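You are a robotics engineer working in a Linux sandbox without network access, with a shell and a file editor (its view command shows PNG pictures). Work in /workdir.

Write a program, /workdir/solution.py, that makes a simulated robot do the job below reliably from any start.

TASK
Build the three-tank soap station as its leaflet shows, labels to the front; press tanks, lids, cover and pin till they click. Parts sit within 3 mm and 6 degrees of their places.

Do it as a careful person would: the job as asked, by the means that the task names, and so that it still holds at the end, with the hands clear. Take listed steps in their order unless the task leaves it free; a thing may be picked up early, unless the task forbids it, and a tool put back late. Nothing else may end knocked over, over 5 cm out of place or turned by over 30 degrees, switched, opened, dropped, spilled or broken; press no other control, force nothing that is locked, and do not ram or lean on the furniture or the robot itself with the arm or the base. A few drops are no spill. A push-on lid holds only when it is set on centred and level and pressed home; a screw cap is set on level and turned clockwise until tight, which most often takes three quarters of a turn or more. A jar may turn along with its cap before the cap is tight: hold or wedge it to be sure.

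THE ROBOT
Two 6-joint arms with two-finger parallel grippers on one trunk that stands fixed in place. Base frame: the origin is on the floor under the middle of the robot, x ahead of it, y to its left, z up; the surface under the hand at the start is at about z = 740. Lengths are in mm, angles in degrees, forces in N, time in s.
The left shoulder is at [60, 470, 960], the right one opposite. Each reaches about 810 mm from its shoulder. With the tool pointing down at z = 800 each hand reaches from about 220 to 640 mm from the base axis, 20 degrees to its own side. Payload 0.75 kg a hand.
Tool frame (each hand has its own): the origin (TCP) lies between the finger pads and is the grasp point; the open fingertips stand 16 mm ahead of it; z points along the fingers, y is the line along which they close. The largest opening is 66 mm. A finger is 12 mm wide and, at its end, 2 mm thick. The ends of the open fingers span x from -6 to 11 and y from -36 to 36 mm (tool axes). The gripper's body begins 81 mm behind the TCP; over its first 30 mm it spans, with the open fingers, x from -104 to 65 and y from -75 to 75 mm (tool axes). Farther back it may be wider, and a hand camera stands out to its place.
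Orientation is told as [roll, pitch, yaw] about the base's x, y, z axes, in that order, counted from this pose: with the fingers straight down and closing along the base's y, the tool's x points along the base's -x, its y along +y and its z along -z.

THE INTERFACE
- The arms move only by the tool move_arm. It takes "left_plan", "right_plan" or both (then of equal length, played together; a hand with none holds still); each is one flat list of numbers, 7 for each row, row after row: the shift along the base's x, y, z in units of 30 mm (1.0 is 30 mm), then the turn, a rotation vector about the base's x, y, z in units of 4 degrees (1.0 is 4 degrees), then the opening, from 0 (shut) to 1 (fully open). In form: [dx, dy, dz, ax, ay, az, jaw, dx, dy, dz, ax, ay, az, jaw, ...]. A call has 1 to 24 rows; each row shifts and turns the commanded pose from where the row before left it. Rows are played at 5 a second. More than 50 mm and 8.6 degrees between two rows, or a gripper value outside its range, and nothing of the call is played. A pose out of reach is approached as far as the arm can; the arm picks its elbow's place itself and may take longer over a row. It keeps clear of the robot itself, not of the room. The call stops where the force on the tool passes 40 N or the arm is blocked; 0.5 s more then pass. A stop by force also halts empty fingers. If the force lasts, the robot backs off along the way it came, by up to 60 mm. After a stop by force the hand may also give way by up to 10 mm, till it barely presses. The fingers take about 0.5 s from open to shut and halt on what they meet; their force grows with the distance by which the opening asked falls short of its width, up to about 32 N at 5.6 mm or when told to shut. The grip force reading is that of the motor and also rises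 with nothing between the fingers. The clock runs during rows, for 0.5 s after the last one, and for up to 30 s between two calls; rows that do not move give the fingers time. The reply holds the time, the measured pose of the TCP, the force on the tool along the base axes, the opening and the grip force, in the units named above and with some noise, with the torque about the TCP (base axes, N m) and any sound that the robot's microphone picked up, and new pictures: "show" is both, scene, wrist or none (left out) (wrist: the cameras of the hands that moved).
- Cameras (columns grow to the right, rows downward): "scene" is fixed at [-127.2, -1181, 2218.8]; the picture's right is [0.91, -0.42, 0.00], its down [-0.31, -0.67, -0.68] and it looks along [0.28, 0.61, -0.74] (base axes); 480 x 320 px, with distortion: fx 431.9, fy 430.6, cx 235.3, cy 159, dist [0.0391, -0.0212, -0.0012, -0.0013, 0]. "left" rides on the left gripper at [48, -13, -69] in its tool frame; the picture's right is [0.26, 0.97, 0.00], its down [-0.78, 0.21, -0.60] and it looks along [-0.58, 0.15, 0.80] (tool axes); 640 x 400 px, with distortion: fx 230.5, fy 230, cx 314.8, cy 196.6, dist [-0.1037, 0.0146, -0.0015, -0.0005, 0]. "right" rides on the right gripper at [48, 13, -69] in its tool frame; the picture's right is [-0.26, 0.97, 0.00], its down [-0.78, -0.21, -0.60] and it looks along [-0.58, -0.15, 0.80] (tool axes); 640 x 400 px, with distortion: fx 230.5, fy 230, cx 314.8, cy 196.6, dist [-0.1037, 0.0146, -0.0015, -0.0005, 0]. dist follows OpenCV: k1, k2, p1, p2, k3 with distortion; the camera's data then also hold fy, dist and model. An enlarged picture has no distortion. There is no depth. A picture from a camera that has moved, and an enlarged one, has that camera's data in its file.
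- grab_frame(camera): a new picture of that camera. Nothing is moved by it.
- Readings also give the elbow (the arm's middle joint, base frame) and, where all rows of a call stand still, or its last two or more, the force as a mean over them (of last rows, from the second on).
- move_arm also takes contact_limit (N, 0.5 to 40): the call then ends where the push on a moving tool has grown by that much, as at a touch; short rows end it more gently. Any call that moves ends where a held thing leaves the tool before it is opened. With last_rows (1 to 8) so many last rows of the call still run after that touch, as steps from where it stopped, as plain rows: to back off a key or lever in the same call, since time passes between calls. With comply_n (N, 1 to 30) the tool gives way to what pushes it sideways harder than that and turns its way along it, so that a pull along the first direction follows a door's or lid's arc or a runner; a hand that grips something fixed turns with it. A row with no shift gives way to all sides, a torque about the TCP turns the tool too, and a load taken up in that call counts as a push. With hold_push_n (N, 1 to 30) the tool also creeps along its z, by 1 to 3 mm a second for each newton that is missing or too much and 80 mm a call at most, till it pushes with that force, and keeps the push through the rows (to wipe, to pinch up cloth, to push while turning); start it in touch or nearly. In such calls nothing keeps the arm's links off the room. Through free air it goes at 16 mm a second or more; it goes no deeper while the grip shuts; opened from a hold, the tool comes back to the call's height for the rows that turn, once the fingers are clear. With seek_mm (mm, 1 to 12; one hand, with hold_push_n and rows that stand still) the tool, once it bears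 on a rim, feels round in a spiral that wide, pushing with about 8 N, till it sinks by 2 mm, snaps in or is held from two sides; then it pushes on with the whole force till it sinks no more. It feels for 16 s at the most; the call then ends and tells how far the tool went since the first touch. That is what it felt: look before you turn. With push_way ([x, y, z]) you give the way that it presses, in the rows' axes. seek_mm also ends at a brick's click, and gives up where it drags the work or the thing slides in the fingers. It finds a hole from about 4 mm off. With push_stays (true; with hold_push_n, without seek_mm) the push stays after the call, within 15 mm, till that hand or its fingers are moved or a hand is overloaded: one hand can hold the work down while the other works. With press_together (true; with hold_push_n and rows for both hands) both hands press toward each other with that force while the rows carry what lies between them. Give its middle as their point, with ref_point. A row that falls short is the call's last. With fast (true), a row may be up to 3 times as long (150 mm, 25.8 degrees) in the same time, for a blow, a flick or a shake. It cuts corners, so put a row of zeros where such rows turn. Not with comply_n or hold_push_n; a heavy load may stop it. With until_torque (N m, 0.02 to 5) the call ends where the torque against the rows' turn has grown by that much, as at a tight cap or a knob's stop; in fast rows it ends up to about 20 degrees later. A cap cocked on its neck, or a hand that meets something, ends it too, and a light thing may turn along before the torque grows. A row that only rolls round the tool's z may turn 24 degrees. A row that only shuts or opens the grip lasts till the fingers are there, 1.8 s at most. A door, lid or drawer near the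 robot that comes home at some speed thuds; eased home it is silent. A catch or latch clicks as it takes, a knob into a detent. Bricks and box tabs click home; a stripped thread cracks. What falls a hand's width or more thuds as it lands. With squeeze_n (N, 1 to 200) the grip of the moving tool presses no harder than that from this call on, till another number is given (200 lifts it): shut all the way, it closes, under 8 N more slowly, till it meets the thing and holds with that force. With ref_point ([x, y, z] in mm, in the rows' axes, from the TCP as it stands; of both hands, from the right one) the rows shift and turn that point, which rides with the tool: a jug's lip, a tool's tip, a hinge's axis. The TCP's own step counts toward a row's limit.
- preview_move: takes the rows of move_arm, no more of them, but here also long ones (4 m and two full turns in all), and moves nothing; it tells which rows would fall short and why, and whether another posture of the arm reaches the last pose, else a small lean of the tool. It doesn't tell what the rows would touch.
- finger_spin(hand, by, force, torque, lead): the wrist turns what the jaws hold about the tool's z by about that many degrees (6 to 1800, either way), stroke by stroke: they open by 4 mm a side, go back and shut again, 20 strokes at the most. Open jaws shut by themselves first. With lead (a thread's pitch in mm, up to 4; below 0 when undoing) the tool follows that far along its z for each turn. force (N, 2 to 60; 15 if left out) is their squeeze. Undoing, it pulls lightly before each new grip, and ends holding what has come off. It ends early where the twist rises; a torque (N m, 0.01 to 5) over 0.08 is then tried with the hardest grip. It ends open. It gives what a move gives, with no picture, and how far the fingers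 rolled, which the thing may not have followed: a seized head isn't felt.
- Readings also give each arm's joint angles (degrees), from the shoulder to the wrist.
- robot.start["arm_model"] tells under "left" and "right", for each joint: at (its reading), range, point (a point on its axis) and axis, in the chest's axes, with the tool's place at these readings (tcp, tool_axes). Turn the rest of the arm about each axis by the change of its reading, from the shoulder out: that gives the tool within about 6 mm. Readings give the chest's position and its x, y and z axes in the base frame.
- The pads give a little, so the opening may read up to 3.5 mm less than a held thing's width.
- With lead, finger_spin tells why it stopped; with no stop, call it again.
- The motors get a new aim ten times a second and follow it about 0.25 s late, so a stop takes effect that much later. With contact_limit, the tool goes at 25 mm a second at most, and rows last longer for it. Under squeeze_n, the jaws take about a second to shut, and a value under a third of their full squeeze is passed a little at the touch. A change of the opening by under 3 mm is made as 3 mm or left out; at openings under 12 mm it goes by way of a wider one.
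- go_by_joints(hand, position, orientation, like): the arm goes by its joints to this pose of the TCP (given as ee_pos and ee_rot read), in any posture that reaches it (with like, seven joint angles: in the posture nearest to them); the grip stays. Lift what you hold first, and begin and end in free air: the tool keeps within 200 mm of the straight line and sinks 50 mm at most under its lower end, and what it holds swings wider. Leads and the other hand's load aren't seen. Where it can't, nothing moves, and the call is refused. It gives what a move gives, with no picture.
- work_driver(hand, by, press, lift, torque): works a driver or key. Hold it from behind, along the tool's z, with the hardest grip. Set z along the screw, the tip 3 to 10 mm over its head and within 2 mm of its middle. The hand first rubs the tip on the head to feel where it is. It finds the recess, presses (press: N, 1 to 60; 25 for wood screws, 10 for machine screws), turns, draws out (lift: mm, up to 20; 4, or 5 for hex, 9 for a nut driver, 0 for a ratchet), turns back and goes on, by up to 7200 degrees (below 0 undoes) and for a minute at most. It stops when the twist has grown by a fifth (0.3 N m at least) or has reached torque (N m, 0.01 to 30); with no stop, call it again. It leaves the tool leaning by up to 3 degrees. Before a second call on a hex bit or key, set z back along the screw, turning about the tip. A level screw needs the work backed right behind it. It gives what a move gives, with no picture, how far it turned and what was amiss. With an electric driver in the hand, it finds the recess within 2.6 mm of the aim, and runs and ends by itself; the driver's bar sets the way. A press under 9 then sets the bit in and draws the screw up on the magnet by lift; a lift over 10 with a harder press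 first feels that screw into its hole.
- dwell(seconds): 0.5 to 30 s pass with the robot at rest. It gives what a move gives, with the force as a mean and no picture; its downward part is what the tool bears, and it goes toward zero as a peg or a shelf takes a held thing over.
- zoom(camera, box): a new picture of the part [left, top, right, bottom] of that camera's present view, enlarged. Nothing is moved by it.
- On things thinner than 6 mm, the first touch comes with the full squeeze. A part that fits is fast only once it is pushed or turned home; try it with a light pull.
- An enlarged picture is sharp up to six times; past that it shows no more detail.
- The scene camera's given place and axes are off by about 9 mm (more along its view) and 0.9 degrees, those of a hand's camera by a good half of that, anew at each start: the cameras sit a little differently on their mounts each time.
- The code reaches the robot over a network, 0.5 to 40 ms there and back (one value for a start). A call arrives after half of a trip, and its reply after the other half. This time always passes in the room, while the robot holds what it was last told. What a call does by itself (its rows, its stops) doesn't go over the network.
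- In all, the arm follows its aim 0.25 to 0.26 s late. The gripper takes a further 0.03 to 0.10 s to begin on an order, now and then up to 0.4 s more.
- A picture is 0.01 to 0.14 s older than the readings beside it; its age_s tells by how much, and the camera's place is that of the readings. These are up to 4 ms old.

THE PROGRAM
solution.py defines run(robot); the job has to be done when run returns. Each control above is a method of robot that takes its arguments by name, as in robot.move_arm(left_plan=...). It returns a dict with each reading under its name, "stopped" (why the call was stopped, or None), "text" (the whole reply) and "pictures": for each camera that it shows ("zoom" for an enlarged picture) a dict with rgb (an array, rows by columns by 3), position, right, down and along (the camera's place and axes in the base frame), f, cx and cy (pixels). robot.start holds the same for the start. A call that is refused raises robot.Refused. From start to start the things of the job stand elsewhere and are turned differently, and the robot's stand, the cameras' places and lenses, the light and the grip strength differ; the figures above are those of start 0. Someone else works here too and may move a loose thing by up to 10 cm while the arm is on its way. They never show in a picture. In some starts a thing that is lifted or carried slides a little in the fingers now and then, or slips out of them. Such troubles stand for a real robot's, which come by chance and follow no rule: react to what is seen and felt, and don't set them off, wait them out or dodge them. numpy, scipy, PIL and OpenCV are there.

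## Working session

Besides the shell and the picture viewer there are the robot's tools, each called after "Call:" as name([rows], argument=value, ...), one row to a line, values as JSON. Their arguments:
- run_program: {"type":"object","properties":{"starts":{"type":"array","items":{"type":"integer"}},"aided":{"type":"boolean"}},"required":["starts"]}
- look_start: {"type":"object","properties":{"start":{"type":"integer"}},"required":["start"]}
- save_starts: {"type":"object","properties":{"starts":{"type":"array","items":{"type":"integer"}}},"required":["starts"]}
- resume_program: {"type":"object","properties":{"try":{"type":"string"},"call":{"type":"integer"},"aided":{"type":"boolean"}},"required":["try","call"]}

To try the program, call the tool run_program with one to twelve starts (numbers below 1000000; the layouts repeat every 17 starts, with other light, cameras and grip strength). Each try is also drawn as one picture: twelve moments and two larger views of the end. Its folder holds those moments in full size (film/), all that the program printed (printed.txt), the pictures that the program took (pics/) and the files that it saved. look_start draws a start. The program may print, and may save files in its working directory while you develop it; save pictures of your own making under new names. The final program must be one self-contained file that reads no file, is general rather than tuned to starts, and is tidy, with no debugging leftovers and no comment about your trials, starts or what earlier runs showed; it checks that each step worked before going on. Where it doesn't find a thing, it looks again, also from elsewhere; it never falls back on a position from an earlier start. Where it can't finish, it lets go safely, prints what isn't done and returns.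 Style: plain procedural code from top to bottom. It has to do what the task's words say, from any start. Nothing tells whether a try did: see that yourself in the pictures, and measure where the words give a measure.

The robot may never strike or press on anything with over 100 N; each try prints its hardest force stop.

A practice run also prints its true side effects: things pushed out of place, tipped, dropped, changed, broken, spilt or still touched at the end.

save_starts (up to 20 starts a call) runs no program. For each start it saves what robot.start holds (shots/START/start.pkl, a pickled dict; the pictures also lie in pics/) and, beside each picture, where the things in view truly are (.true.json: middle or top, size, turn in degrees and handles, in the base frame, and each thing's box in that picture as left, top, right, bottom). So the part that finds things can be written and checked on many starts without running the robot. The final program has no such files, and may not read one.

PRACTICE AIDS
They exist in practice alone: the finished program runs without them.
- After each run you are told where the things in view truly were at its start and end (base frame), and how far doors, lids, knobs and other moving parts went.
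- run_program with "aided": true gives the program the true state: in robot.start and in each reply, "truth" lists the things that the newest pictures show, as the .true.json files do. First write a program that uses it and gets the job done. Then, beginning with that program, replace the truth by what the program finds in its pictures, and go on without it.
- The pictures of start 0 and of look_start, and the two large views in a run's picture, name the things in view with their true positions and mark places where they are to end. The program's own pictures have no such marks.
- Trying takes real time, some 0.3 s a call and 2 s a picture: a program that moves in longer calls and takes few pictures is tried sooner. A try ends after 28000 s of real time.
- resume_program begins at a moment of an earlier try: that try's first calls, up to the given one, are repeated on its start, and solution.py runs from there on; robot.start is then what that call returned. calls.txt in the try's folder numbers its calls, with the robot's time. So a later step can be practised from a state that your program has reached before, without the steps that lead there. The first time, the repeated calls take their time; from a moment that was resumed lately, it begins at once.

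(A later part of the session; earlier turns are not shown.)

```bash
cd /workdir && cat src/30_vision.py src/40_motion.py
```

```text
# ----------------------------------------------------------------------------
# Pictures, and fitting a shape's edges to them
# ----------------------------------------------------------------------------

def camera_of(picture):
    u, _, vt = np.linalg.svd(np.array([picture["right"], picture["down"], picture["along"]]).T)
    return pose(picture["position"], u @ vt)


def make_view(picture, T, cast, fingers):
    """A picture without distortion, with its camera's pose and colour cast, and the fingers before it."""
    rgb, f = np.asarray(picture["rgb"]), picture["f"]
    K = np.array([[f, 0, picture["cx"]], [0, picture.get("fy", f), picture["cy"]], [0, 0, 1.0]])
    if picture.get("dist") is not None:
        maps = cv2.initUndistortRectifyMap(K, np.array(picture["dist"], float), None, K,
                                           rgb.shape[1::-1], cv2.CV_32FC1)
        rgb = cv2.remap(rgb, *maps, cv2.INTER_CUBIC, borderMode=cv2.BORDER_REPLICATE)
    return Record(rgb=rgb, K=K, T=T, cast=cast, fingers=fingers, size=np.array(rgb.shape[1::-1]), cache={})


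def halved(view, times=1):
    for _ in range(times):
        if "half" not in view.cache:
            rgb = cv2.pyrDown(view.rgb)
            view.cache["half"] = Record(rgb=rgb, K=view.K * [[0.5], [0.5], [1]], cast=view.cast, fingers=view.fingers,
                                        size=np.array(rgb.shape[1::-1]), cache={})
        view.cache["half"].T, view = view.T, view.cache["half"]
    return view


def project(view, points):
    p = (points - view.T[:3, 3]) @ view.T[:3, :3]
    return p[..., :2] / np.maximum(p[..., 2:], 1.0) * view.K[[0, 1], [0, 1]] + view.K[:2, 2], p[..., 2]


def rays(view, pixels):
    flat = (np.asarray(pixels, float) - view.K[:2, 2]) / view.K[[0, 1], [0, 1]]
    return np.concatenate([flat, np.ones_like(flat[..., :1])], -1) @ view.T[:3, :3].T


def in_picture(view, pixels, depth, margin=4):
    return (depth > 15) & np.all((pixels > margin) & (pixels < view.size - 1 - margin), -1)


def gradients(image, blur):
    image = cv2.GaussianBlur(image.astype(np.float32), (0, 0), blur)
    return [cv2.Sobel(image, cv2.CV_32F, *d, scale=1 / 8).reshape(*image.shape[:2], -1) for d in ((1, 0), (0, 1))]


def brightness_gradients(view):
    if "light" not in view.cache:
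        view.cache["light"] = gradients(100 * np.log(view.rgb + np.float32(40)), 1.0)
    return view.cache["light"]


def chroma(rgb):
    """Red and blue against green, as logarithms."""
    light = np.log(cv2.GaussianBlur(rgb.astype(np.float32), (0, 0), 1.0) + 8)
    return light[..., ::2] - light[..., 1:2]


def colour_map(view, colour):
    """How plainly each pixel has a colour, from 0 to 1."""
    if colour not in view.cache:
        red, blue = np.moveaxis(chroma(view.rgb) - np.float32(view.cast), -1, 0)
        lead = {"green": lambda: np.minimum(-red - 0.03, -blue + 0.02) / 0.15,
                "blue": lambda: np.minimum(-red - 0.04, blue) / 0.13,
                "red": lambda: (red + 1.1 * blue - 0.1) / 0.3,
                "orange": lambda: np.minimum(red + 0.1 * blue - 0.2, -blue - 0.3) / 0.17,
                "amber": lambda: np.minimum(((red - blue) * (view.rgb[..., 1] / np.float32(160) + 0.4) - 0.38) / 0.22,
                                            (red + 0.3 * blue + 0.02) / 0.08),
                "grey": lambda: (0.16 - np.hypot(red, blue)) / 0.09}[colour]()
        view.cache[colour] = np.clip(lead, 0, 1)
    return view.cache[colour]


def colour_gradients(view, colour):
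    if ("slope", colour) not in view.cache:
        view.cache["slope", colour] = gradients(colour_map(view, colour), 1.3)
    return view.cache["slope", colour]


def behind(view, points, others):
    """Which points the fingers or other things hide from the camera."""
    eye, hidden = view.T[:3, 3], np.zeros(len(points), bool)
    for shape, T in [(finger, view.T @ T) for finger, T in view.fingers] + list(others):
        lines, middle = points - eye, apply(T, shape.centre) - eye
        share = np.clip(lines @ middle / np.sum(lines * lines, 1), 0, 1)
        near = (np.linalg.norm(lines * share[:, None] - middle, axis=1) < shape.radius) & ~hidden
        if near.any():
            back = inv(T)
            hidden[near] = ray_hits(shape, apply(back, eye), apply(back, points[near]))
    return hidden


def visible_edges(shape, T, view, others=()):
    """The shape's edge samples that the view shows: where, which way, and whether on its outline."""
    eye = apply(inv(T), view.T[:3, 3])
    sight = unit(eye - shape.points)
    front1, front2 = np.sum(shape.n1 * sight, 1) > 0, np.sum(shape.n2 * sight, 1) > 0
    rim = front1 != front2
    index = np.flatnonzero((rim | (front1 & ~shape.smooth)) & in_picture(view, *project(view, apply(T, shape.points))))
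    sight, rim, points, tangent = sight[index], rim[index], shape.points[index], shape.tangent[index]
    n1, n2, bevel = shape.n1[index], shape.n2[index], shape.bevel[index, None]
    across = np.cross(tangent, sight)
    lengthwise = np.linalg.norm(across, axis=1) < 0.15
    across = unit(across) * np.where(np.sum(across * (n1 + n2), 1) < 0, -1, 1)[:, None]
    hidden = lengthwise | ray_hits(shape, eye, points + 0.5 * sight + 0.15 * unit(n1 + n2))
    outer = rim & ~ray_hits(shape, eye, points + 0.7 * across, far=9.0)
    points = points + bevel * (np.where(rim[:, None], across, unit(n1 + n2)) - n1 - n2)
    world = apply(T, points)
    keep = ~hidden & ~behind(view, world + 1.5 * sight @ T[:3, :3].T, others)
    world, across = world[keep], across[keep] @ T[:3, :3].T
    pixels, depth = project(view, world)
    way = unit(project(view, world + 0.1 * tangent[keep] @ T[:3, :3].T)[0] - pixels)
    normal = np.c_[-way[:, 1], way[:, 0]]
    normal *= np.where(np.sum(normal * (project(view, world + 0.1 * across)[0] - pixels), 1) < 0, -1, 1)[:, None]
    return Record(index=index[keep], points=points[keep], pixels=pixels, depth=depth, normal=normal,
                  outer=outer[keep], view=view)


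def sample_gradient(grads, edges, reach):
    """The gradient across and along each edge, on a line of pixels across it."""
    n, offsets = edges.normal[:, None], np.arange(-reach, reach + 1)[None, :, None]
    way = np.stack([-n[..., 1], n[..., 0]], -1)
    total = 0
    for side in (-1.5, 0, 1.5):
        at = (edges.pixels[:, None] + offsets * n + side * way).astype(np.float32)
        total = total + np.array([cv2.remap(g, at, None, cv2.INTER_LINEAR).reshape(*at.shape[:2], -1) for g in grads]) / 3
    return total[0] * n[..., :1] + total[1] * n[..., 1:], total[0] * way[..., :1] + total[1] * way[..., 1:]


def edge_candidates(edges, reach, colour, count=4):
    """The best few picture edges near each sample: offsets (px) and merits (0 to 1)."""
    across, along = sample_gradient(brightness_gradients(edges.view), edges, reach)
    strength = np.linalg.norm(across, axis=-1)
    merit = np.maximum(strength - 1.5 * np.linalg.norm(along, axis=-1) - 0.4, 0)
    merit = merit / (merit + 1.5)
    if colour:
        fall = -sample_gradient(colour_gradients(edges.view, colour), edges, reach)[0][..., 0]
        fall = np.maximum(fall, 0)
        merit = np.where(edges.outer[:, None], merit * (0.15 + fall / (fall + 0.04)), merit * 0.5)
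    left, middle, right = strength[:, :-2], strength[:, 1:-1], strength[:, 2:]
    merit = np.where((middle > left) & (middle >= right), merit[:, 1:-1], 0)
    offset = np.arange(1 - reach, reach) + np.clip(0.5 * (left - right) / np.minimum(left - 2 * middle + right, -1e-6), -.5, .5)
    best = np.argsort(-merit, axis=1)[:, :count]
    return np.take_along_axis(offset, best, 1), np.take_along_axis(merit, best, 1)


def pixel_slopes(edges, world, origin):
    """How each sample moves across its edge (px) with a step of the pose."""
    view = edges.view
    p = (world - view.T[:3, 3]) @ view.T[:3, :3]
    n = edges.normal * view.K[[0, 1], [0, 1]] / p[:, 2:]
    g = np.c_[n, -np.sum(n * p[:, :2], 1) / p[:, 2]] @ view.T[:3, :3].T
    return np.c_[g, np.cross(world - origin, g) * DEG]


def match_edges(edges, world, sigma):
    """Each sample's likeliest picture edge: its offset from the sample and a robust weight."""
    moved = np.sum((project(edges.view, world)[0] - edges.pixels) * edges.normal, 1)
    miss = edges.offsets - moved[:, None]
    weight = edges.merits / (1 + (miss / sigma) ** 2) ** 2
    best = np.argmax(weight, 1)[:, None]
    return np.take_along_axis(miss, best, 1)[:, 0], np.take_along_axis(weight, best, 1)[:, 0]


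def fit_pose(shape, T, views, prior, colour=None, others=(), reaches=(12, 6, 4), anchor=None):
    """Refines a pose on the views' edges, held toward the anchor by the prior's information."""
    anchor = T if anchor is None else anchor
    result = Record(T=T, info=np.zeros((6, 6)), score=0.0, count=0, worth=0.0)
    for reach in reaches:
        sets = [e for e in (visible_edges(shape, T, v, others) for v in views) if len(e.index) > 3]
        count = sum(len(e.index) for e in sets)
        if count < 12:
            return result
        for edges in sets:
            edges.offsets, edges.merits = edge_candidates(edges, reach + 1, colour)
        for sigma in np.array([0.6, 0.45, 0.3, 0.25]) * reach:
            H, g, total = np.zeros((6, 6)), np.zeros(6), 0.0
            for edges in sets:
                world = apply(T, edges.points)
                miss, weight = match_edges(edges, world, sigma)
                J = pixel_slopes(edges, world, T[:3, 3])
                share = weight * min(1.0, 60 / len(weight)) / max(0.5, sigma / 3) ** 2
                H, g, total = H + J.T @ (J * share[:, None]), g + J.T @ (share * miss), total + weight.sum()
            T = stepped(T, np.linalg.solve(H + prior, g + prior @ step_between(T, anchor)))
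    chance = sum(np.sum(np.where(edges.outer | (colour is None), 0.24, 0.12)) for edges in sets)
    return Record(T=T, info=H, score=total / count, count=count, worth=total - chance)


def edge_maps(view, spread, colour=None):
    """For 16 directions, how near each pixel is to an edge (or to the colour's outline) facing that way."""
    key = ("maps", spread, colour)
    if key not in view.cache:
        gx, gy = colour_gradients(view, colour) if colour else brightness_gradients(view)
        gx, gy, maps = gx.mean(-1), gy.mean(-1), []
        disc = cv2.getStructuringElement(cv2.MORPH_ELLIPSE, (2 * spread + 1,) * 2)
        for a in np.arange(16 if colour else 8) * np.pi / 8:
            c, s = np.float32(np.cos(a)), np.float32(np.sin(a))
            across, along = cv2.blur(gx * c + gy * s, (3, 3)), cv2.blur(np.abs(gy * c - gx * s), (3, 3))
            merit = np.maximum((-30 * across - 30 * along if colour else np.abs(across) - 1.5 * along) - 0.3, 0)
            maps.append(cv2.GaussianBlur(cv2.dilate(merit / (merit + 1.5), disc), (0, 0), 0.7 * spread))
        view.cache[key] = np.array(maps if colour else maps * 2)
    return view.cache[key]


def score_steps(edges, T, steps, spread, colour=None, most=250):
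    """How well the edges would lie on the picture after each of many steps of the pose."""
    use = np.flatnonzero(edges.outer) if colour else np.arange(len(edges.index))
    if len(use) < 8:
        return np.zeros(len(steps))
    use = use[::len(use) // most + 1]
    turns = Rotation.from_rotvec(steps[:, 3:] * DEG).as_matrix()
    world = (edges.points[use] @ T[:3, :3].T) @ turns.transpose(0, 2, 1) + (T[:3, 3] + steps[:, :3])[:, None]
    pixels, depth = project(edges.view, world)
    seen = in_picture(edges.view, pixels, depth)
    x, y = np.moveaxis(np.where(seen[..., None], pixels + 0.5, 0).astype(int), -1, 0)
    direction = np.round(np.arctan2(edges.normal[use, 1], edges.normal[use, 0]) * 8 / np.pi).astype(int) % 16
    return np.where(seen, edge_maps(edges.view, spread, colour)[direction, y, x], 0.15).mean(1)


def best_steps(shape, T, view, steps, spread, colour, others, count):
    """The poses after the best few of the steps that differ in the picture."""
    scores = score_steps(visible_edges(shape, T, view, others), T, steps, spread, colour)
    corners, found = shape.corners[::len(shape.corners) // 12 + 1], []
    for i in np.argsort(-scores)[:150]:
        guess = stepped(T, steps[i])
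        pixels = project(view, apply(guess, corners))[0]
        if all(np.median(np.linalg.norm(pixels - p, axis=1)) > 1.5 * spread for _, p in found):
            found.append((guess, pixels))
            if len(found) == count:
                break
    return [guess for guess, _ in found]


def search_pose(shape, T, view, cov, colour=None, others=(), tries=3, samples=1500):
    """A few likely poses round T, by random steps that narrow on the best."""
    rng, root = np.random.default_rng(1), np.linalg.cholesky(cov).T
    poses = best_steps(shape, T, view, rng.normal(size=(samples, 6)) @ root, 6, colour, others, tries)
    for k, spread in enumerate((6, 4, 2)):
        steps = rng.normal(size=(500, 6)) @ root * rng.random((500, 1)) * 0.4 / 2 ** k
        scores = [score_steps(visible_edges(shape, guess, view, others), guess, steps, spread, colour) for guess in poses]
        poses = [stepped(guess, steps[np.argsort(-score)[:4]].mean(0)) for guess, score in zip(poses, scores)]
    return poses


def coarseness(shape, T, cov, view):
    """How often to halve a view till the doubt of the pose spans a few pixels only."""
    depth = max(project(view, apply(T, shape.centre))[1], 40)
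    doubt = np.sqrt(np.diag(cov)[:3].max() + np.diag(cov)[3:].max() * (0.7 * shape.radius * DEG) ** 2)
    scale = view.K[0, 0] / depth
    return int(np.clip(min(np.log2(doubt * scale / 4), np.log2(shape.radius * scale / 22)), 0, 3))


def locate(shape, T, cov, views, colour=None, others=(), tries=2, samples=1500):
    """The best fit of a shape that is thought to be at T, with that covariance, in views from one place."""
    prior, fits = np.linalg.inv(cov), []
    coarse = coarseness(shape, T, cov, views[0])
    for guess in [T] + search_pose(shape, T, halved(views[0], coarse), cov, colour, others, tries, samples):
        steps = [halved(views[0], k) for k in range(coarse, 0, -1)]
        if len(views) > 1:
            closer = int(np.log2(views[-1].K[0, 0] / views[0].K[0, 0]))
            steps += [views[0]] + [halved(views[-1], k) for k in range(closer - 1, 0, -1)]
        for view in steps:
            guess = fit_pose(shape, guess, [view], prior, colour, others, (6, 4), T).T
        fit = fit_pose(shape, guess, views, prior, colour, others, (7, 4) if steps else (9, 6, 4), T)
        step = step_between(T, fit.T)
        fit.merit, fit.cov = fit.score - 0.003 * step @ prior @ step, np.linalg.inv(fit.info + prior)
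        fits.append(fit)
    return max(fits, key=lambda fit: fit.merit)


# ----------------------------------------------------------------------------
# Moving an arm. The joints lag their aim by sag and friction, which are learnt
# on the way; the aim is kept by counting the rows
# ----------------------------------------------------------------------------

FULL_WIDTH = 66.0
FRICTION = np.array([0.22, 0.85, 0.55, 0.3, 0.3, 0.3])        # degrees
STIFFNESS = np.array([3.5, 3.1, 6.5, 0.9, 2.0, 0.3])          # N m per degree


class Trouble(Exception):
    """A step did not go as planned."""


def make_arm(start, hand):
    shoulder = np.array(start["arm_model"][hand]["point"][1]) + [0, 0, round(start["chest position"][2])]
    joints = read_joints(start, hand, shoulder)
    side = 1 if hand == "left" else -1
    return Record(hand=hand, side=side, shoulder=shoulder, joints=joints, parked=np.array([12.0 * side, -25, 105, 0, 85, 0]),
                  aim=forward(joints)[0], lag=np.c_[np.zeros(6), FRICTION], lean=np.zeros(6),
                  lag_cov=np.array([np.diag([0.3, 0.1 * f]) for f in FRICTION]),
                  lens=start["pictures"][hand], camera=inv(read_pose(start, hand)) @ camera_of(start["pictures"][hand]),
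                  cast=np.median(chroma(start["pictures"][hand]["rgb"]), axis=(0, 1)), error=np.zeros(18),
                  opening=FULL_WIDTH, width=FULL_WIDTH, held=None, way_back=[])


def take_readings(cell, reply):
    cell.heard, cell.reply = cell.heard + reply["text"], reply
    if "heard" in reply["text"] or reply["stopped"]: note("HEARD", [l for l in reply["text"].split("\n") if not l.startswith(("left", "right", "chest", "time_s"))], reply["stopped"])
    for arm in cell.arms:
        arm.joints = read_joints(reply, arm.hand, arm.shoulder)
        arm.width = reply[arm.hand + "_width"]


def force_on(cell, arm):
    return np.linalg.norm(cell.reply[arm.hand + "_contact_force"])


def base_pose(arm):
    return stepped(pose(arm.shoulder), arm.error[6:12])


def tool_pose(arm, joints=None):
    """Where the tool truly is at these readings, by the errors learnt so far."""
    return base_pose(arm) @ forward((arm.joints if joints is None else joints) + arm.error[:6])[0]


def joints_for(arm, T):
    return backward(inv(base_pose(arm)) @ T) - arm.error[:6]


def learn_lag(arm, travel):
    """One Kalman step for each joint that was last driven one way."""
    seen = backward(arm.aim) - arm.joints
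    arm.lag_cov[:, 0, 0] += 0.003 + 0.002 * travel
    arm.lag_cov[:, 1, 1] += 0.0001 + 0.00005 * travel
    for j in np.flatnonzero(arm.lean):
        h, P = np.array([1, arm.lean[j]]), arm.lag_cov[j]
        gain = P @ h / (h @ P @ h + 0.1 ** 2)
        arm.lag[j] += gain * np.clip(seen[j] - h @ arm.lag[j], -1.5, 1.5)
        arm.lag_cov[j] = P - np.outer(gain, h @ P)
    arm.lag[:, 1] = np.clip(arm.lag[:, 1], 0.3 * FRICTION, 2.5 * FRICTION)


def send_aims(cell, arm, aims, **options):
    """Plays tool poses as rows. Returns why the robot stopped, if it did."""
    poses = [arm.aim]
    for aim in aims:
        step = step_between(poses[-1], aim)
        count = int(max(np.linalg.norm(step[:3]) / 48, np.linalg.norm(step[3:]) / 8.3)) + 1
        poses += list(stepped(poses[-1], np.outer(np.arange(1, count + 1) / count, step)))
    poses = np.array(poses)
    rows = np.c_[step_between(poses[:-1], poses[1:]) / [30, 30, 30, 4, 4, 4], np.full(len(poses) - 1, arm.opening / FULL_WIDTH)]
    for first in range(0, len(rows), 24):
        reply = cell.robot.move_arm(**{arm.hand + "_plan": rows[first:first + 24].ravel().tolist()}, **options)
        take_readings(cell, reply)
        if reply["stopped"]:
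            arm.aim = forward(arm.joints)[0]
            arm.lag_cov[:, 0, 0] += 0.3
            return reply["stopped"]
    arm.aim = poses[-1]
    return None


def drive(cell, arm, path, torque=None, **options):
    """Moves through joint angles, one a row. A torque is added when the tool is to press."""
    start, reached, aims = arm.joints, arm.joints, []
    for joints in path:
        arm.lean = np.sign(joints - reached) * (np.abs(joints - reached) > 0.04)
        reached = np.where(arm.lean, joints, reached)
        aims.append(joints + arm.lag[:, 0] + arm.lag[:, 1] * arm.lean + (0 if torque is None else torque / STIFFNESS))
    stopped = send_aims(cell, arm, forward(np.array(aims))[0], **options)
    if stopped:
        raise Trouble(f"the {arm.hand} arm stopped: {stopped}")
    if torque is None:
        if force_on(cell, arm) > 24:
            raise Trouble(f"the {arm.hand} hand has met something")
        note("   drive", len(path), step_between(forward(path[-1])[0], forward(arm.joints)[0])[:3], cell.reply[arm.hand + "_contact_force"], (10 * (path[-1] - start)).round().astype(int), (100 * (arm.joints - path[-1])).round().astype(int), (100 * arm.lag[:, 1]).round().astype(int))
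        learn_lag(arm, np.abs(arm.joints - start).max())


def joint_path(start, end, speed=1.0):
    """Rows from one posture to another, slowing toward the end."""
    poses = forward(np.linspace(start, end, 9))[0]
    distance, angle = gap(poses[:-1], poses[1:])
    count = int(max(distance.max() / 36, angle.max() / 7) * 8 / speed) + 1
    shares = np.r_[np.arange(1, count), count - 0.4, count - 0.1, count] / count
    return start + np.outer(shares, end - start)


def torque_for(arm, force):
    return jacobian(arm.joints)[:3].T @ force / (1000 * DEG)


def move_tool(cell, arm, end, step=8.0):
    path = line_path(arm, end, step)
    if joint_room(path).min() < -5 or np.abs(np.diff(np.vstack([arm.joints, path]), axis=0)).max() > 25:
        raise Trouble(f"the {arm.hand} arm cannot go straight there")
    drive(cell, arm, path)


def settle(cell, arm, T, within, tries=4):
    """Corrects the tool's pose till it is off by less than so many mm and degrees."""
    for _ in range(tries):
        if max(gap(tool_pose(arm), T)) < within:
            break
        move_tool(cell, arm, T, 4.0)


def set_jaw(cell, arm, opening):
    arm.opening = opening
    if stopped := send_aims(cell, arm, [arm.aim, arm.aim]):
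        raise Trouble(f"the {arm.hand} hand stopped: {stopped}")


def line_path(arm, end, step=8.0):
    start = tool_pose(arm)
    distance, angle = gap(start, end)
    count = int(max(distance / step, angle * 4 / step)) + 1
    return joints_for(arm, stepped(start, np.outer(np.arange(1, count + 1) / count, step_between(start, end))))
```

```bash
cd /workdir && cat src/45_calib.py src/50_route.py src/55_kinds.py
```

```text
# ----------------------------------------------------------------------------
# Learning the robot's errors while it works: one Kalman filter over each arm's
# joint offsets, base and camera mount, and the places of stand and board
# ----------------------------------------------------------------------------

ARM_DOUBT = (0.7, 0.7, 1, 2.5, 2.5, 2.5, 4, 4, 5, 0.4, 0.4, 0.4, 4, 4, 4, 0.35, 0.35, 0.35)
ARM_DRIFT = (0.01, 0.02, 0.02, 0.03, 0.03, 0.03, 0.1, 0.1, 0.1, 0, 0, 0, 0, 0, 0, 0, 0, 0)
UNMODELLED = covariance(0.3, 0.3, 0.3, 0.06, 0.06, 0.06)
ARM_SLOTS = {"left": slice(0, 18), "right": slice(18, 36)}
MARK_SLOTS = {"stand": slice(36, 39), "board": slice(39, 42)}
ON_PLANE = np.eye(6)[:, [0, 1, 5]]


def camera_pose(arm, joints, error=None):
    error = arm.error if error is None else error
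    return (stepped(pose(arm.shoulder), error[..., 6:12]) @ forward(joints + error[..., :6])[0]
            @ stepped(arm.camera, error[..., 12:]))


def arm_view(arm, picture):
    arm.joints = joints_near(arm.joints, shifted(camera_of(picture) @ inv(arm.camera), -arm.shoulder))
    fingers = finger_blockers(inv(stepped(arm.camera, arm.error[12:])), arm.width)
    view = make_view(picture, camera_pose(arm, arm.joints), arm.cast, fingers)
    view.arm, view.joints = arm, arm.joints
    return view


def refresh(views):
    for view in views:
        view.T = camera_pose(view.arm, view.joints)


def photograph(cell, arm):
    return arm_view(arm, cell.robot.grab_frame(camera=arm.hand)["pictures"][arm.hand])


def close_up(cell, arm, points, narrowest=110):
    """An enlarged view round some points, or none where they are not in the picture."""
    lens, local = arm.lens, apply(inv(camera_pose(arm, arm.joints)), points)
    flat = np.clip(local[:, :2] / np.maximum(local[:, 2:], 10), -1.6, 1.6)
    r2 = np.sum(flat ** 2, 1, keepdims=True)
    pixels = flat * (1 + lens["dist"][0] * r2 + lens["dist"][1] * r2 ** 2) * lens["f"] + [lens["cx"], lens["cy"]]
    size = np.array(np.shape(lens["rgb"])[1::-1])
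    low, high = np.clip(pixels.min(0), 0, size), np.clip(pixels.max(0), 0, size)
    if np.any(high - low < 3):
        return []
    extent = size * np.clip(np.max((high - low + 24) / size), narrowest / size[0], 0.8)
    corner = np.clip((low + high - extent) / 2, 0, size - extent)
    reply = cell.robot.zoom(camera=arm.hand, box=np.r_[corner, corner + extent].astype(int).tolist())
    return [arm_view(arm, reply["pictures"]["zoom"])]


def sensitivity(view, T, on_tool=False):
    """How a thing at T would seem to shift with each of the filter's values."""
    arm, H = view.arm, np.zeros((6, 42))
    errors = arm.error + 0.01 * np.eye(18)
    H[:, ARM_SLOTS[arm.hand]] = step_between(T, view.T @ inv(camera_pose(arm, view.joints, errors)) @ T).T / 0.01
    if on_tool:
        H[:, ARM_SLOTS[arm.hand]][:, :12] = 0
    return H


def move_mark(cell, name, T):
    """Corrects a mark's pose; the stand takes the fitted parts along, the board the loose ones."""
    change, cell.marks[name].T = T @ inv(cell.marks[name].T), T
    for part in cell.parts:
        if part.T is not None and part.fitted == (name == "stand"):
            part.T = change @ part.T


def learn(cell, H, cov, T, fit):
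    gain = cell.cov @ H.T @ np.linalg.inv(cov)
    change = gain @ step_between(T, fit.T)
    cell.cov = cell.cov - gain @ (cov - fit.cov) @ gain.T
    cell.cov = (cell.cov + cell.cov.T) / 2
    for arm in cell.arms:
        arm.error = arm.error + change[ARM_SLOTS[arm.hand]]
    for name, slot in MARK_SLOTS.items():
        move_mark(cell, name, stepped(cell.marks[name].T, ON_PLANE @ change[slot]))


def doubt_mark(cell, name, shift, angle):
    slot = MARK_SLOTS[name]
    cell.cov[slot, slot] += covariance(shift, shift, angle)


def sight_fingers(cell, views):
    """Learns from the open fingers how the camera sits on the hand."""
    refresh(views)
    arm = views[0].arm
    T = tool_pose(arm, views[0].joints)
    H = sensitivity(views[0], T, on_tool=True)
    cov = H @ cell.cov @ H.T + covariance(0.15, 0.15, 0.15, 0.15, 0.15, 0.15)
    bare = [Record(**{**vars(view), "fingers": [], "cache": {}}) for view in views]
    fit = locate(fingers_shape(arm.width), T, cov, bare, tries=4)
    if fit.score > 0.35:
        learn(cell, H, cov, T, fit)
    return fit.score > 0.35


def sight_mark(cell, name, views, others, least=0.35):
    """Learns from the stand or the board where the camera truly is. Gives its pose as these views show it."""
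    refresh(views)
    mark, slot = cell.marks[name], ARM_SLOTS[views[0].arm.hand]
    cell.cov[slot, slot] += covariance(*ARM_DRIFT)
    H = sensitivity(views[0], mark.T)
    H[:, MARK_SLOTS[name]] = ON_PLANE
    cov = H @ cell.cov @ H.T + UNMODELLED
    lost = np.trace(cov[:3, :3]) > 5 ** 2
    fit = locate(mark.outline, mark.T, cov, views, others=others, tries=4 if lost else 1, samples=5000 if lost else 500)
    note(name, views[0].arm.hand, round(fit.score, 2), fit.count, step_between(mark.T, fit.T), np.sqrt(np.diag(cov)))
    if fit.score < least or fit.count < 60:
        return None
    from_camera = inv(views[0].T) @ fit.T
    learn(cell, H, cov, mark.T, fit)
    refresh(views)
    return views[0].T @ from_camera


# ----------------------------------------------------------------------------
# Keeping clear of things: the hand's outline, routes and places to look from
# ----------------------------------------------------------------------------

TABLE_Z, BOARD_Z = 740.0, 750.0
TABLE_FRONT = -229.0        # in the board's frame
ROOM = make_shape([box(0, 1500, -1200, 1200, 600, TABLE_Z), box(-400, 205, -700, 700, 600, 836),
                   box(-60, 165, 370, 570, 600, 1010), box(-60, 165, -570, -370, 600, 1010),
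                   box(-400, -80, -200, 200, 600, 1800)], 500)
LEAFLET = make_shape([solid([(x, y, z) for x, z in ((0, -10), (100, 290), (400, 290), (400, -10)) for y in (30, 560)])], 500)
CLOTH = make_shape([box(0, 250, -650, -350, -10, 35)], 500)
HAND_BODY = surface_points([box(-38, 38, -76, 76, -100, -81), box(-36, 26, -24, 24, -138, -100),
                            box(-106, -58, -24, 24, -128, -90), box(-58, -36, -20, 20, -135, -112),
                            lathe(0, 0, (36, -138), (38, -225))], 12)
FINGER_POINTS = np.vstack([(p := surface_points(FINGERS[1].solids, spacing))[(low < p[:, 2]) & (p[:, 2] <= high)]
                           for spacing, low, high in ((1.5, 13, 17), (2.5, -8, 13), (7, -90, -8))])


@functools.lru_cache(maxsize=64)
def hand_points(side, opening):
    """The hand's outline in the tool's frame, and the slack that each point needs."""
    finger = FINGER_POINTS + [0, opening / 2, 0]
    points = np.vstack([finger, finger * [1, -1, 1], HAND_BODY, [[48, -13 * side, -69]]])
    slack = np.r_[np.tile(0.04 * np.maximum(-finger[:, 2], 0), 2), np.full(len(HAND_BODY), 4), 19]
    return points, slack


def arm_clearance(arm, joints, obstacles, opening, load=None, enough=15.0):
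    """How far the hand, the forearm and the points of a load stay from the obstacles in each posture."""
    T, places, _ = forward(joints + arm.error[:6])
    points, slack = hand_points(arm.side, opening)
    if load is not None:
        points, slack = np.vstack([points, load]), np.r_[slack, np.zeros(len(load))]
    forearm = places[:, 2, None] + np.linspace(0.3, 1, 8)[:, None] * (places[:, 3] - places[:, 2])[:, None]
    world = np.concatenate([apply(base_pose(arm) @ T, points), apply(base_pose(arm), forearm)], 1)
    return clearance(world, np.r_[slack, np.full(8, 42)], obstacles, enough)


def things_in_sight(cell, *but):
    """Shapes and poses of all that is known to stand about, other than what is named or held."""
    things = [*cell.marks.values(), *cell.parts]
    left_out = [id(thing) for thing in (*but, *(arm.held for arm in cell.arms))]
    return [(thing.shape, thing.T) for thing in things if thing.T is not None and id(thing) not in left_out]


def obstacles_of(cell, *but):
    """All that the arms keep clear of. Leaflet and cloth begin behind the board, and behind any part there."""
    board, obstacles = cell.marks["board"].T, [(ROOM, np.eye(4))]
    corners = np.vstack([(0, 0, 0)] + [apply(inv(board) @ part.T, part.shape.corners[::3])
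                                       for part in cell.parts if part.T is not None])
    for shape in (LEAFLET, CLOTH):
        before = corners[(corners[:, 1] > shape.low[1]) & (corners[:, 1] < shape.high[1]), 0]
        obstacles.append((shape, board @ pose((before.max(initial=145) + 20) * EX)))
    return obstacles + things_in_sight(cell, *but)


def load_points(arm):
    return None if arm.held is None else apply(arm.in_hand, arm.held.kind.points)


def raised(joints, degrees):
    return np.clip(joints + [0, -degrees, 0.4 * degrees, 0, 0, 0], JOINT_LOW, JOINT_HIGH)


def find_route(cell, arm, goal):
    """Postures to pass on a free way to the goal: straight, over the top, or by random detours."""
    obstacles, load, start = obstacles_of(cell), load_points(arm), arm.joints
    width = round(arm.width)
    ends = arm_clearance(arm, np.array([start, goal]), obstacles, width, load, 25.0)

    def free(a, b, near_a, near_b):
        count = int(np.abs(b - a) @ [9, 9, 7, 4, 4, 2] / 14) + 3
        path = np.linspace(a, b, count)
        way = np.linspace(0, 14.0 * count, count)
        need = np.minimum(20, np.minimum(near_a - 1.5 + 0.05 * way, near_b - 1.5 + 0.05 * way[::-1]))
        return all(np.all(arm_clearance(arm, path[k::4], obstacles, width, load, 25.0) >= need[k::4])
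                   for k in range(min(4, count)))

    def tucked(joints):
        return np.r_[joints[0], arm.parked[1:3], joints[3:]]

    rng, routes = np.random.default_rng(2), [[]]
    for degrees in (8, 16, 28):
        routes += [[raised(goal, degrees)], [raised(start, degrees)], [raised(start, degrees), raised(goal, degrees)]]
    routes += [[raised(start, d), tucked(start), tucked(goal), raised(goal, d)] for d in (20, 8, 0)]
    for _ in range(60):
        first, last = (np.clip(raised(q, 12) + rng.normal(size=6) * 10, JOINT_LOW, JOINT_HIGH) for q in (start, goal))
        routes.append([first, tucked(first), tucked(last), last])
    for route in routes:
        stops, room = [start, *route, goal], [ends[0], *[25] * len(route), ends[1]]
        if all(free(stops[k], stops[k + 1], room[k], room[k + 1]) for k in range(len(stops) - 1)):
            return stops
    raise Trouble(f"no free way for the {arm.hand} arm")


def travel(cell, arm, goal, opening=None):
    """Takes an arm to a posture through free air, with the other arm parked. Empty jaws widen only there."""
    other = cell.arms[arm is cell.arms[0]]
    if goal is not arm.parked and np.abs(other.joints - other.parked).max() > 10:
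        travel(cell, other, other.parked)
    if opening is not None and opening < arm.opening:
        set_jaw(cell, arm, opening)
    stops, arm.way_back = find_route(cell, arm, goal), []
    drive(cell, arm, np.vstack([joint_path(a, b) for a, b in zip(stops, stops[1:])]))
    if opening is not None and opening > arm.opening:
        set_jaw(cell, arm, opening)


def sphere_directions(count):
    z, angle = 1 - (2 * np.arange(count) + 1) / count, np.arange(count) * np.pi * (3 - 5 ** 0.5)
    return np.c_[np.sqrt(1 - z * z) * np.cos(angle), np.sqrt(1 - z * z) * np.sin(angle), z]


def frames_along(z):
    """Rotations whose third axes are these directions."""
    x = unit(np.cross([0.01, 1, 0.02], z))
    return np.stack([x, np.cross(z, x), z], -1)


def look_from(cell, arm, target, toward, distance, but=(), twist=None):
    """Takes the camera to where it sees the target, as nearly from that side as may be. Tells whether it could."""
    sides = sphere_directions(300)
    sides = sides[(sides @ unit(np.array(toward, float)) > 0.6) & (sides[:, 2] > 0.1)]
    blockers = [thing for thing in things_in_sight(cell, *but) if thing[0] is not BOARD]
    for shape, T in blockers:
        sides = sides[~ray_hits(shape, apply(inv(T), target), apply(inv(T), target + distance * sides))]
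    sides = np.repeat(sides, 12, axis=0)
    R = frames_along(-sides) @ turn(EZ, 30.0 * np.arange(len(sides))) @ turn(EX, -22)
    joints = joints_for(arm, pose(target + distance * sides, R) @ inv(stepped(arm.camera, arm.error[12:])))
    cost = 150 * np.arccos(np.clip(sides @ unit(np.array(toward, float)), -1, 1))
    cost += 0.12 * np.abs(joints - arm.joints)[:, 3:].sum(1) if twist is None else np.abs(joints[:, 5] - twist) / 3
    order = [i for i in np.argsort(cost) if joint_room(joints[i]) > 3]
    for first in range(0, len(order), 20):
        batch = joints[order[first:first + 20]]
        free = arm_clearance(arm, batch, obstacles_of(cell), FULL_WIDTH, load_points(arm), 25.0) > 22
        if free.any():
            travel(cell, arm, batch[free][0], FULL_WIDTH if arm.held is None else None)
            return True
    return False


def blockers_for(cell, arm, *but):
    """What may hide a thing from this hand's camera."""
    held = [] if arm.held is None or any(arm.held is b for b in but) else [(arm.held.shape, tool_pose(arm) @ arm.in_hand)]
    return held + things_in_sight(cell, *but)


def sight_marks(cell, arm, views):
    return [sight_mark(cell, name, views, blockers_for(cell, arm, mark)) for name, mark in cell.marks.items()]


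# ----------------------------------------------------------------------------
# What is known of each kind of part: how it lies, is held and goes in
# ----------------------------------------------------------------------------

PAD = np.array([3.0, 0, 11])        # the middle of the pads' hold, in the tool's frame


def make_grips(shape, holds):
    """Tool poses in the part's frame: each hold (point, closing line, width, cost) from all round."""
    frames, widths, costs = [], [], []
    for point, line, width, cost in holds:
        for y in (np.array(line, float), -np.array(line, float)):
            z = turn(y, np.arange(0, 360, 10)) @ (EX if y[2] else -EZ)
            R = np.stack([np.cross(y, z), np.broadcast_to(y, z.shape), z], -1)
            T = pose(point - R @ PAD, R)
            free = clearance(apply(T, hand_points(0, width + 2)[0]), 0.0, [(shape, np.eye(4))]) > 0.3
            frames += list(T[free])
            widths += [width] * free.sum()
            costs += [cost] * free.sum()
    return Record(T=np.array(frames), width=np.array(widths, float), cost=np.array(costs, float))


def rest_pose(shape, down):
    """The part lying on the plane z = 0, that side down and its middle over the origin."""
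    R = Rotation.align_vectors([-EZ], [unit(np.array(down, float))])[0].as_matrix()
    return pose(-(R @ shape.centre) * [1, 1, 0] - EZ * (shape.corners @ R[2]).min(), R)


def make_kind(name, parts, area, symmetry, downs, steady, holds, seat, depth, press=None):
    """Downs: the sides it may lie on, of which the steady ones will do to put it down.
    Seat: its place in the stand. Depth: how far above that it first meets it.
    Press: for a part that clicks, the points where a fingertip can press it."""
    shape = make_shape(parts, 1.5)
    rests = np.array([rest_pose(shape, down) for down in downs])
    return Record(name=name, solids=parts, shape=shape, sketch=make_shape(parts, 4), points=surface_points(shape.solids, 5), rests=rests, steady=rests[list(steady)],
                  turns=pose(R=turn(EZ, np.arange(symmetry) * 360 / symmetry)), grips=make_grips(shape, holds),
                  area=area, seat=np.array(seat, float), depth=depth, press=press)


PAN = make_kind("drip pan", pan_parts(), (5000, 60000), 1, [-EZ, (0.06, 0, 1)], [0],
                [((-51, 0, 9), EY, 29, 0), ((34.7, 0, 10), EX, 2.5, 25), ((-34.7, 35, 10), EX, 2.5, 25),
                 ((-34.7, -35, 10), EX, 2.5, 25)], (-4, 0, 10), 0)
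PUMP = make_kind("pump", pump_parts(), (100, 5000), 24, [-EZ, (1, 0, -0.227), EZ], [1],
                 [((0, 0, 45), EY, 16, 0), ((0, 0, 22), EY, 20, 5)], (5, 0, 46), 32)
PLATE = make_kind("push plate", plate_parts(), (250, 5000), 1, [-EZ, -EX, (1, 0, -0.78), EY, -EY, EZ, EX], [1, 0],
                  [((-3, 0, 30), EY, 44, 0), ((-5, 0, 22), EY, 44, 2), ((-8, 0, 29), EY, 44, 3), ((-4, 0, 33), EY, 44, 3),
                   ((0, 0, 35), EY, 44, 6), ((7, 0, 32), EY, 44, 12), ((0, 0, 32), EX, 19.5, 20),
                   ((-5, 15, 20), EX, 9.3, 25), ((-5, -15, 20), EX, 9.3, 25),
                   ((-5, 0, 18), EZ, 36, 15), ((-5, 12, 18), EZ, 36, 20), ((-5, -12, 18), EZ, 36, 20)], (-32.2, 0, 50), 15.1)
TANK = make_kind("tank", tank_parts(), (1300, 15000), 1, [-EZ, -EX, EX, EY, -EY, EZ], [0, 1, 2, 3, 4],
                 [((0, 0, 86), EX, 46, 0), ((0, 0, 65), EX, 46, 3), ((0, 0, 86), EY, 52, 2), ((0, 0, 55), EY, 52, 4),
                  ((0, 0, 20), EX, 46, 12), ((0, 0, 20), EY, 52, 12), ((14, 0, 92), EY, 52, 20), ((14, 0, 7), EY, 52, 25),
                  ((0, -14, 86), EX, 46, 8), ((0, 14, 86), EX, 46, 8), ((-14, 0, 86), EY, 52, 10),
                  ((-21.85, 0, 89), EX, 2.3, 25), ((21.85, 0, 89), EX, 2.3, 25)],
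                 (5, 0, 81.8), 16.2, [])
LID = make_kind("lid", lid_parts(), (700, 7000), 2, [-EZ, EZ, (1, 0, -0.38), (0, 1, -0.38), EX, EY], [0, 1],
                [((0, 0, 14), EX, 46, 0), ((0, 0, 14), EY, 52, 2), ((0, -14, 14), EX, 46, 8), ((0, 14, 14), EX, 46, 8),
                 ((-12, 0, 14), EY, 52, 10), ((12, 0, 14), EY, 52, 10)], (5, 0, 174), 6, [(0, 0, 17)])
COVER = make_kind("top cover", cover_parts(), (4000, 50000), 2, [(0.54, 0, -1), -EZ, (0.9, 0, 1), EX], [0],
                  [((0, y, 18), EX, 50, abs(y) / 3) for y in (0, -25, 25)]
                  + [((0, 0, 30), line, 20, 8) for line in turn(EZ, np.arange(0, 180, 22.5)) @ EX],
                  (5, 0, 188), 12, [(0, y, 22) for y in (-22, 22, -90, 90)])
PIN = make_kind("lock pin", pin_parts(), (100, 3000), 2, [(1, 0, 0.186), (1, 0, -0.32), EZ, EY], [0],
                [((x, 0, 21), EY, 26, 4 * abs(x)) for x in (-4, -2.5, -1, 1, 2.5, 4)]
                + [((x, 0, 18), EY, 26, 8 + 4 * abs(x)) for x in (-3, -1.5, 1.5, 3)]
                + [((0, 0, 28), EX, 6, 3), ((-1, 0, 18), EZ, 36, 30), ((1, 0, 18), EZ, 36, 30)],
                (5, 0, 213), 11, [(0, 0, 36)])
BAYS = (("orange", "lotion", 0), ("green", "soap", 60), ("blue", "gel", -60))


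def make_part(name, kind, colour, y=0):
    return Record(name=name, kind=kind, shape=kind.shape, colour=colour, seat=pose(kind.seat + y * EY), T=None,
                  last=None, sure=False, fitted=False, clicked=False, done=False, shunned=[], failures=0)


def make_parts():
    """All parts, in the leaflet's order."""
    parts = [make_part(PAN.name, PAN, None)]
    parts += [make_part(f"{soap} pump", PUMP, None, y) for _, soap, y in BAYS]
    parts += [make_part(f"{colour} push plate", PLATE, colour, y) for colour, _, y in BAYS]
    parts += [make_part(f"{soap} tank", TANK, colour.replace("orange", "amber"), y) for colour, soap, y in BAYS]
    parts += [make_part(f"{soap} lid", LID, colour, y) for colour, soap, y in BAYS]
    return parts + [make_part(COVER.name, COVER, None), make_part(PIN.name, PIN, "red")]
```

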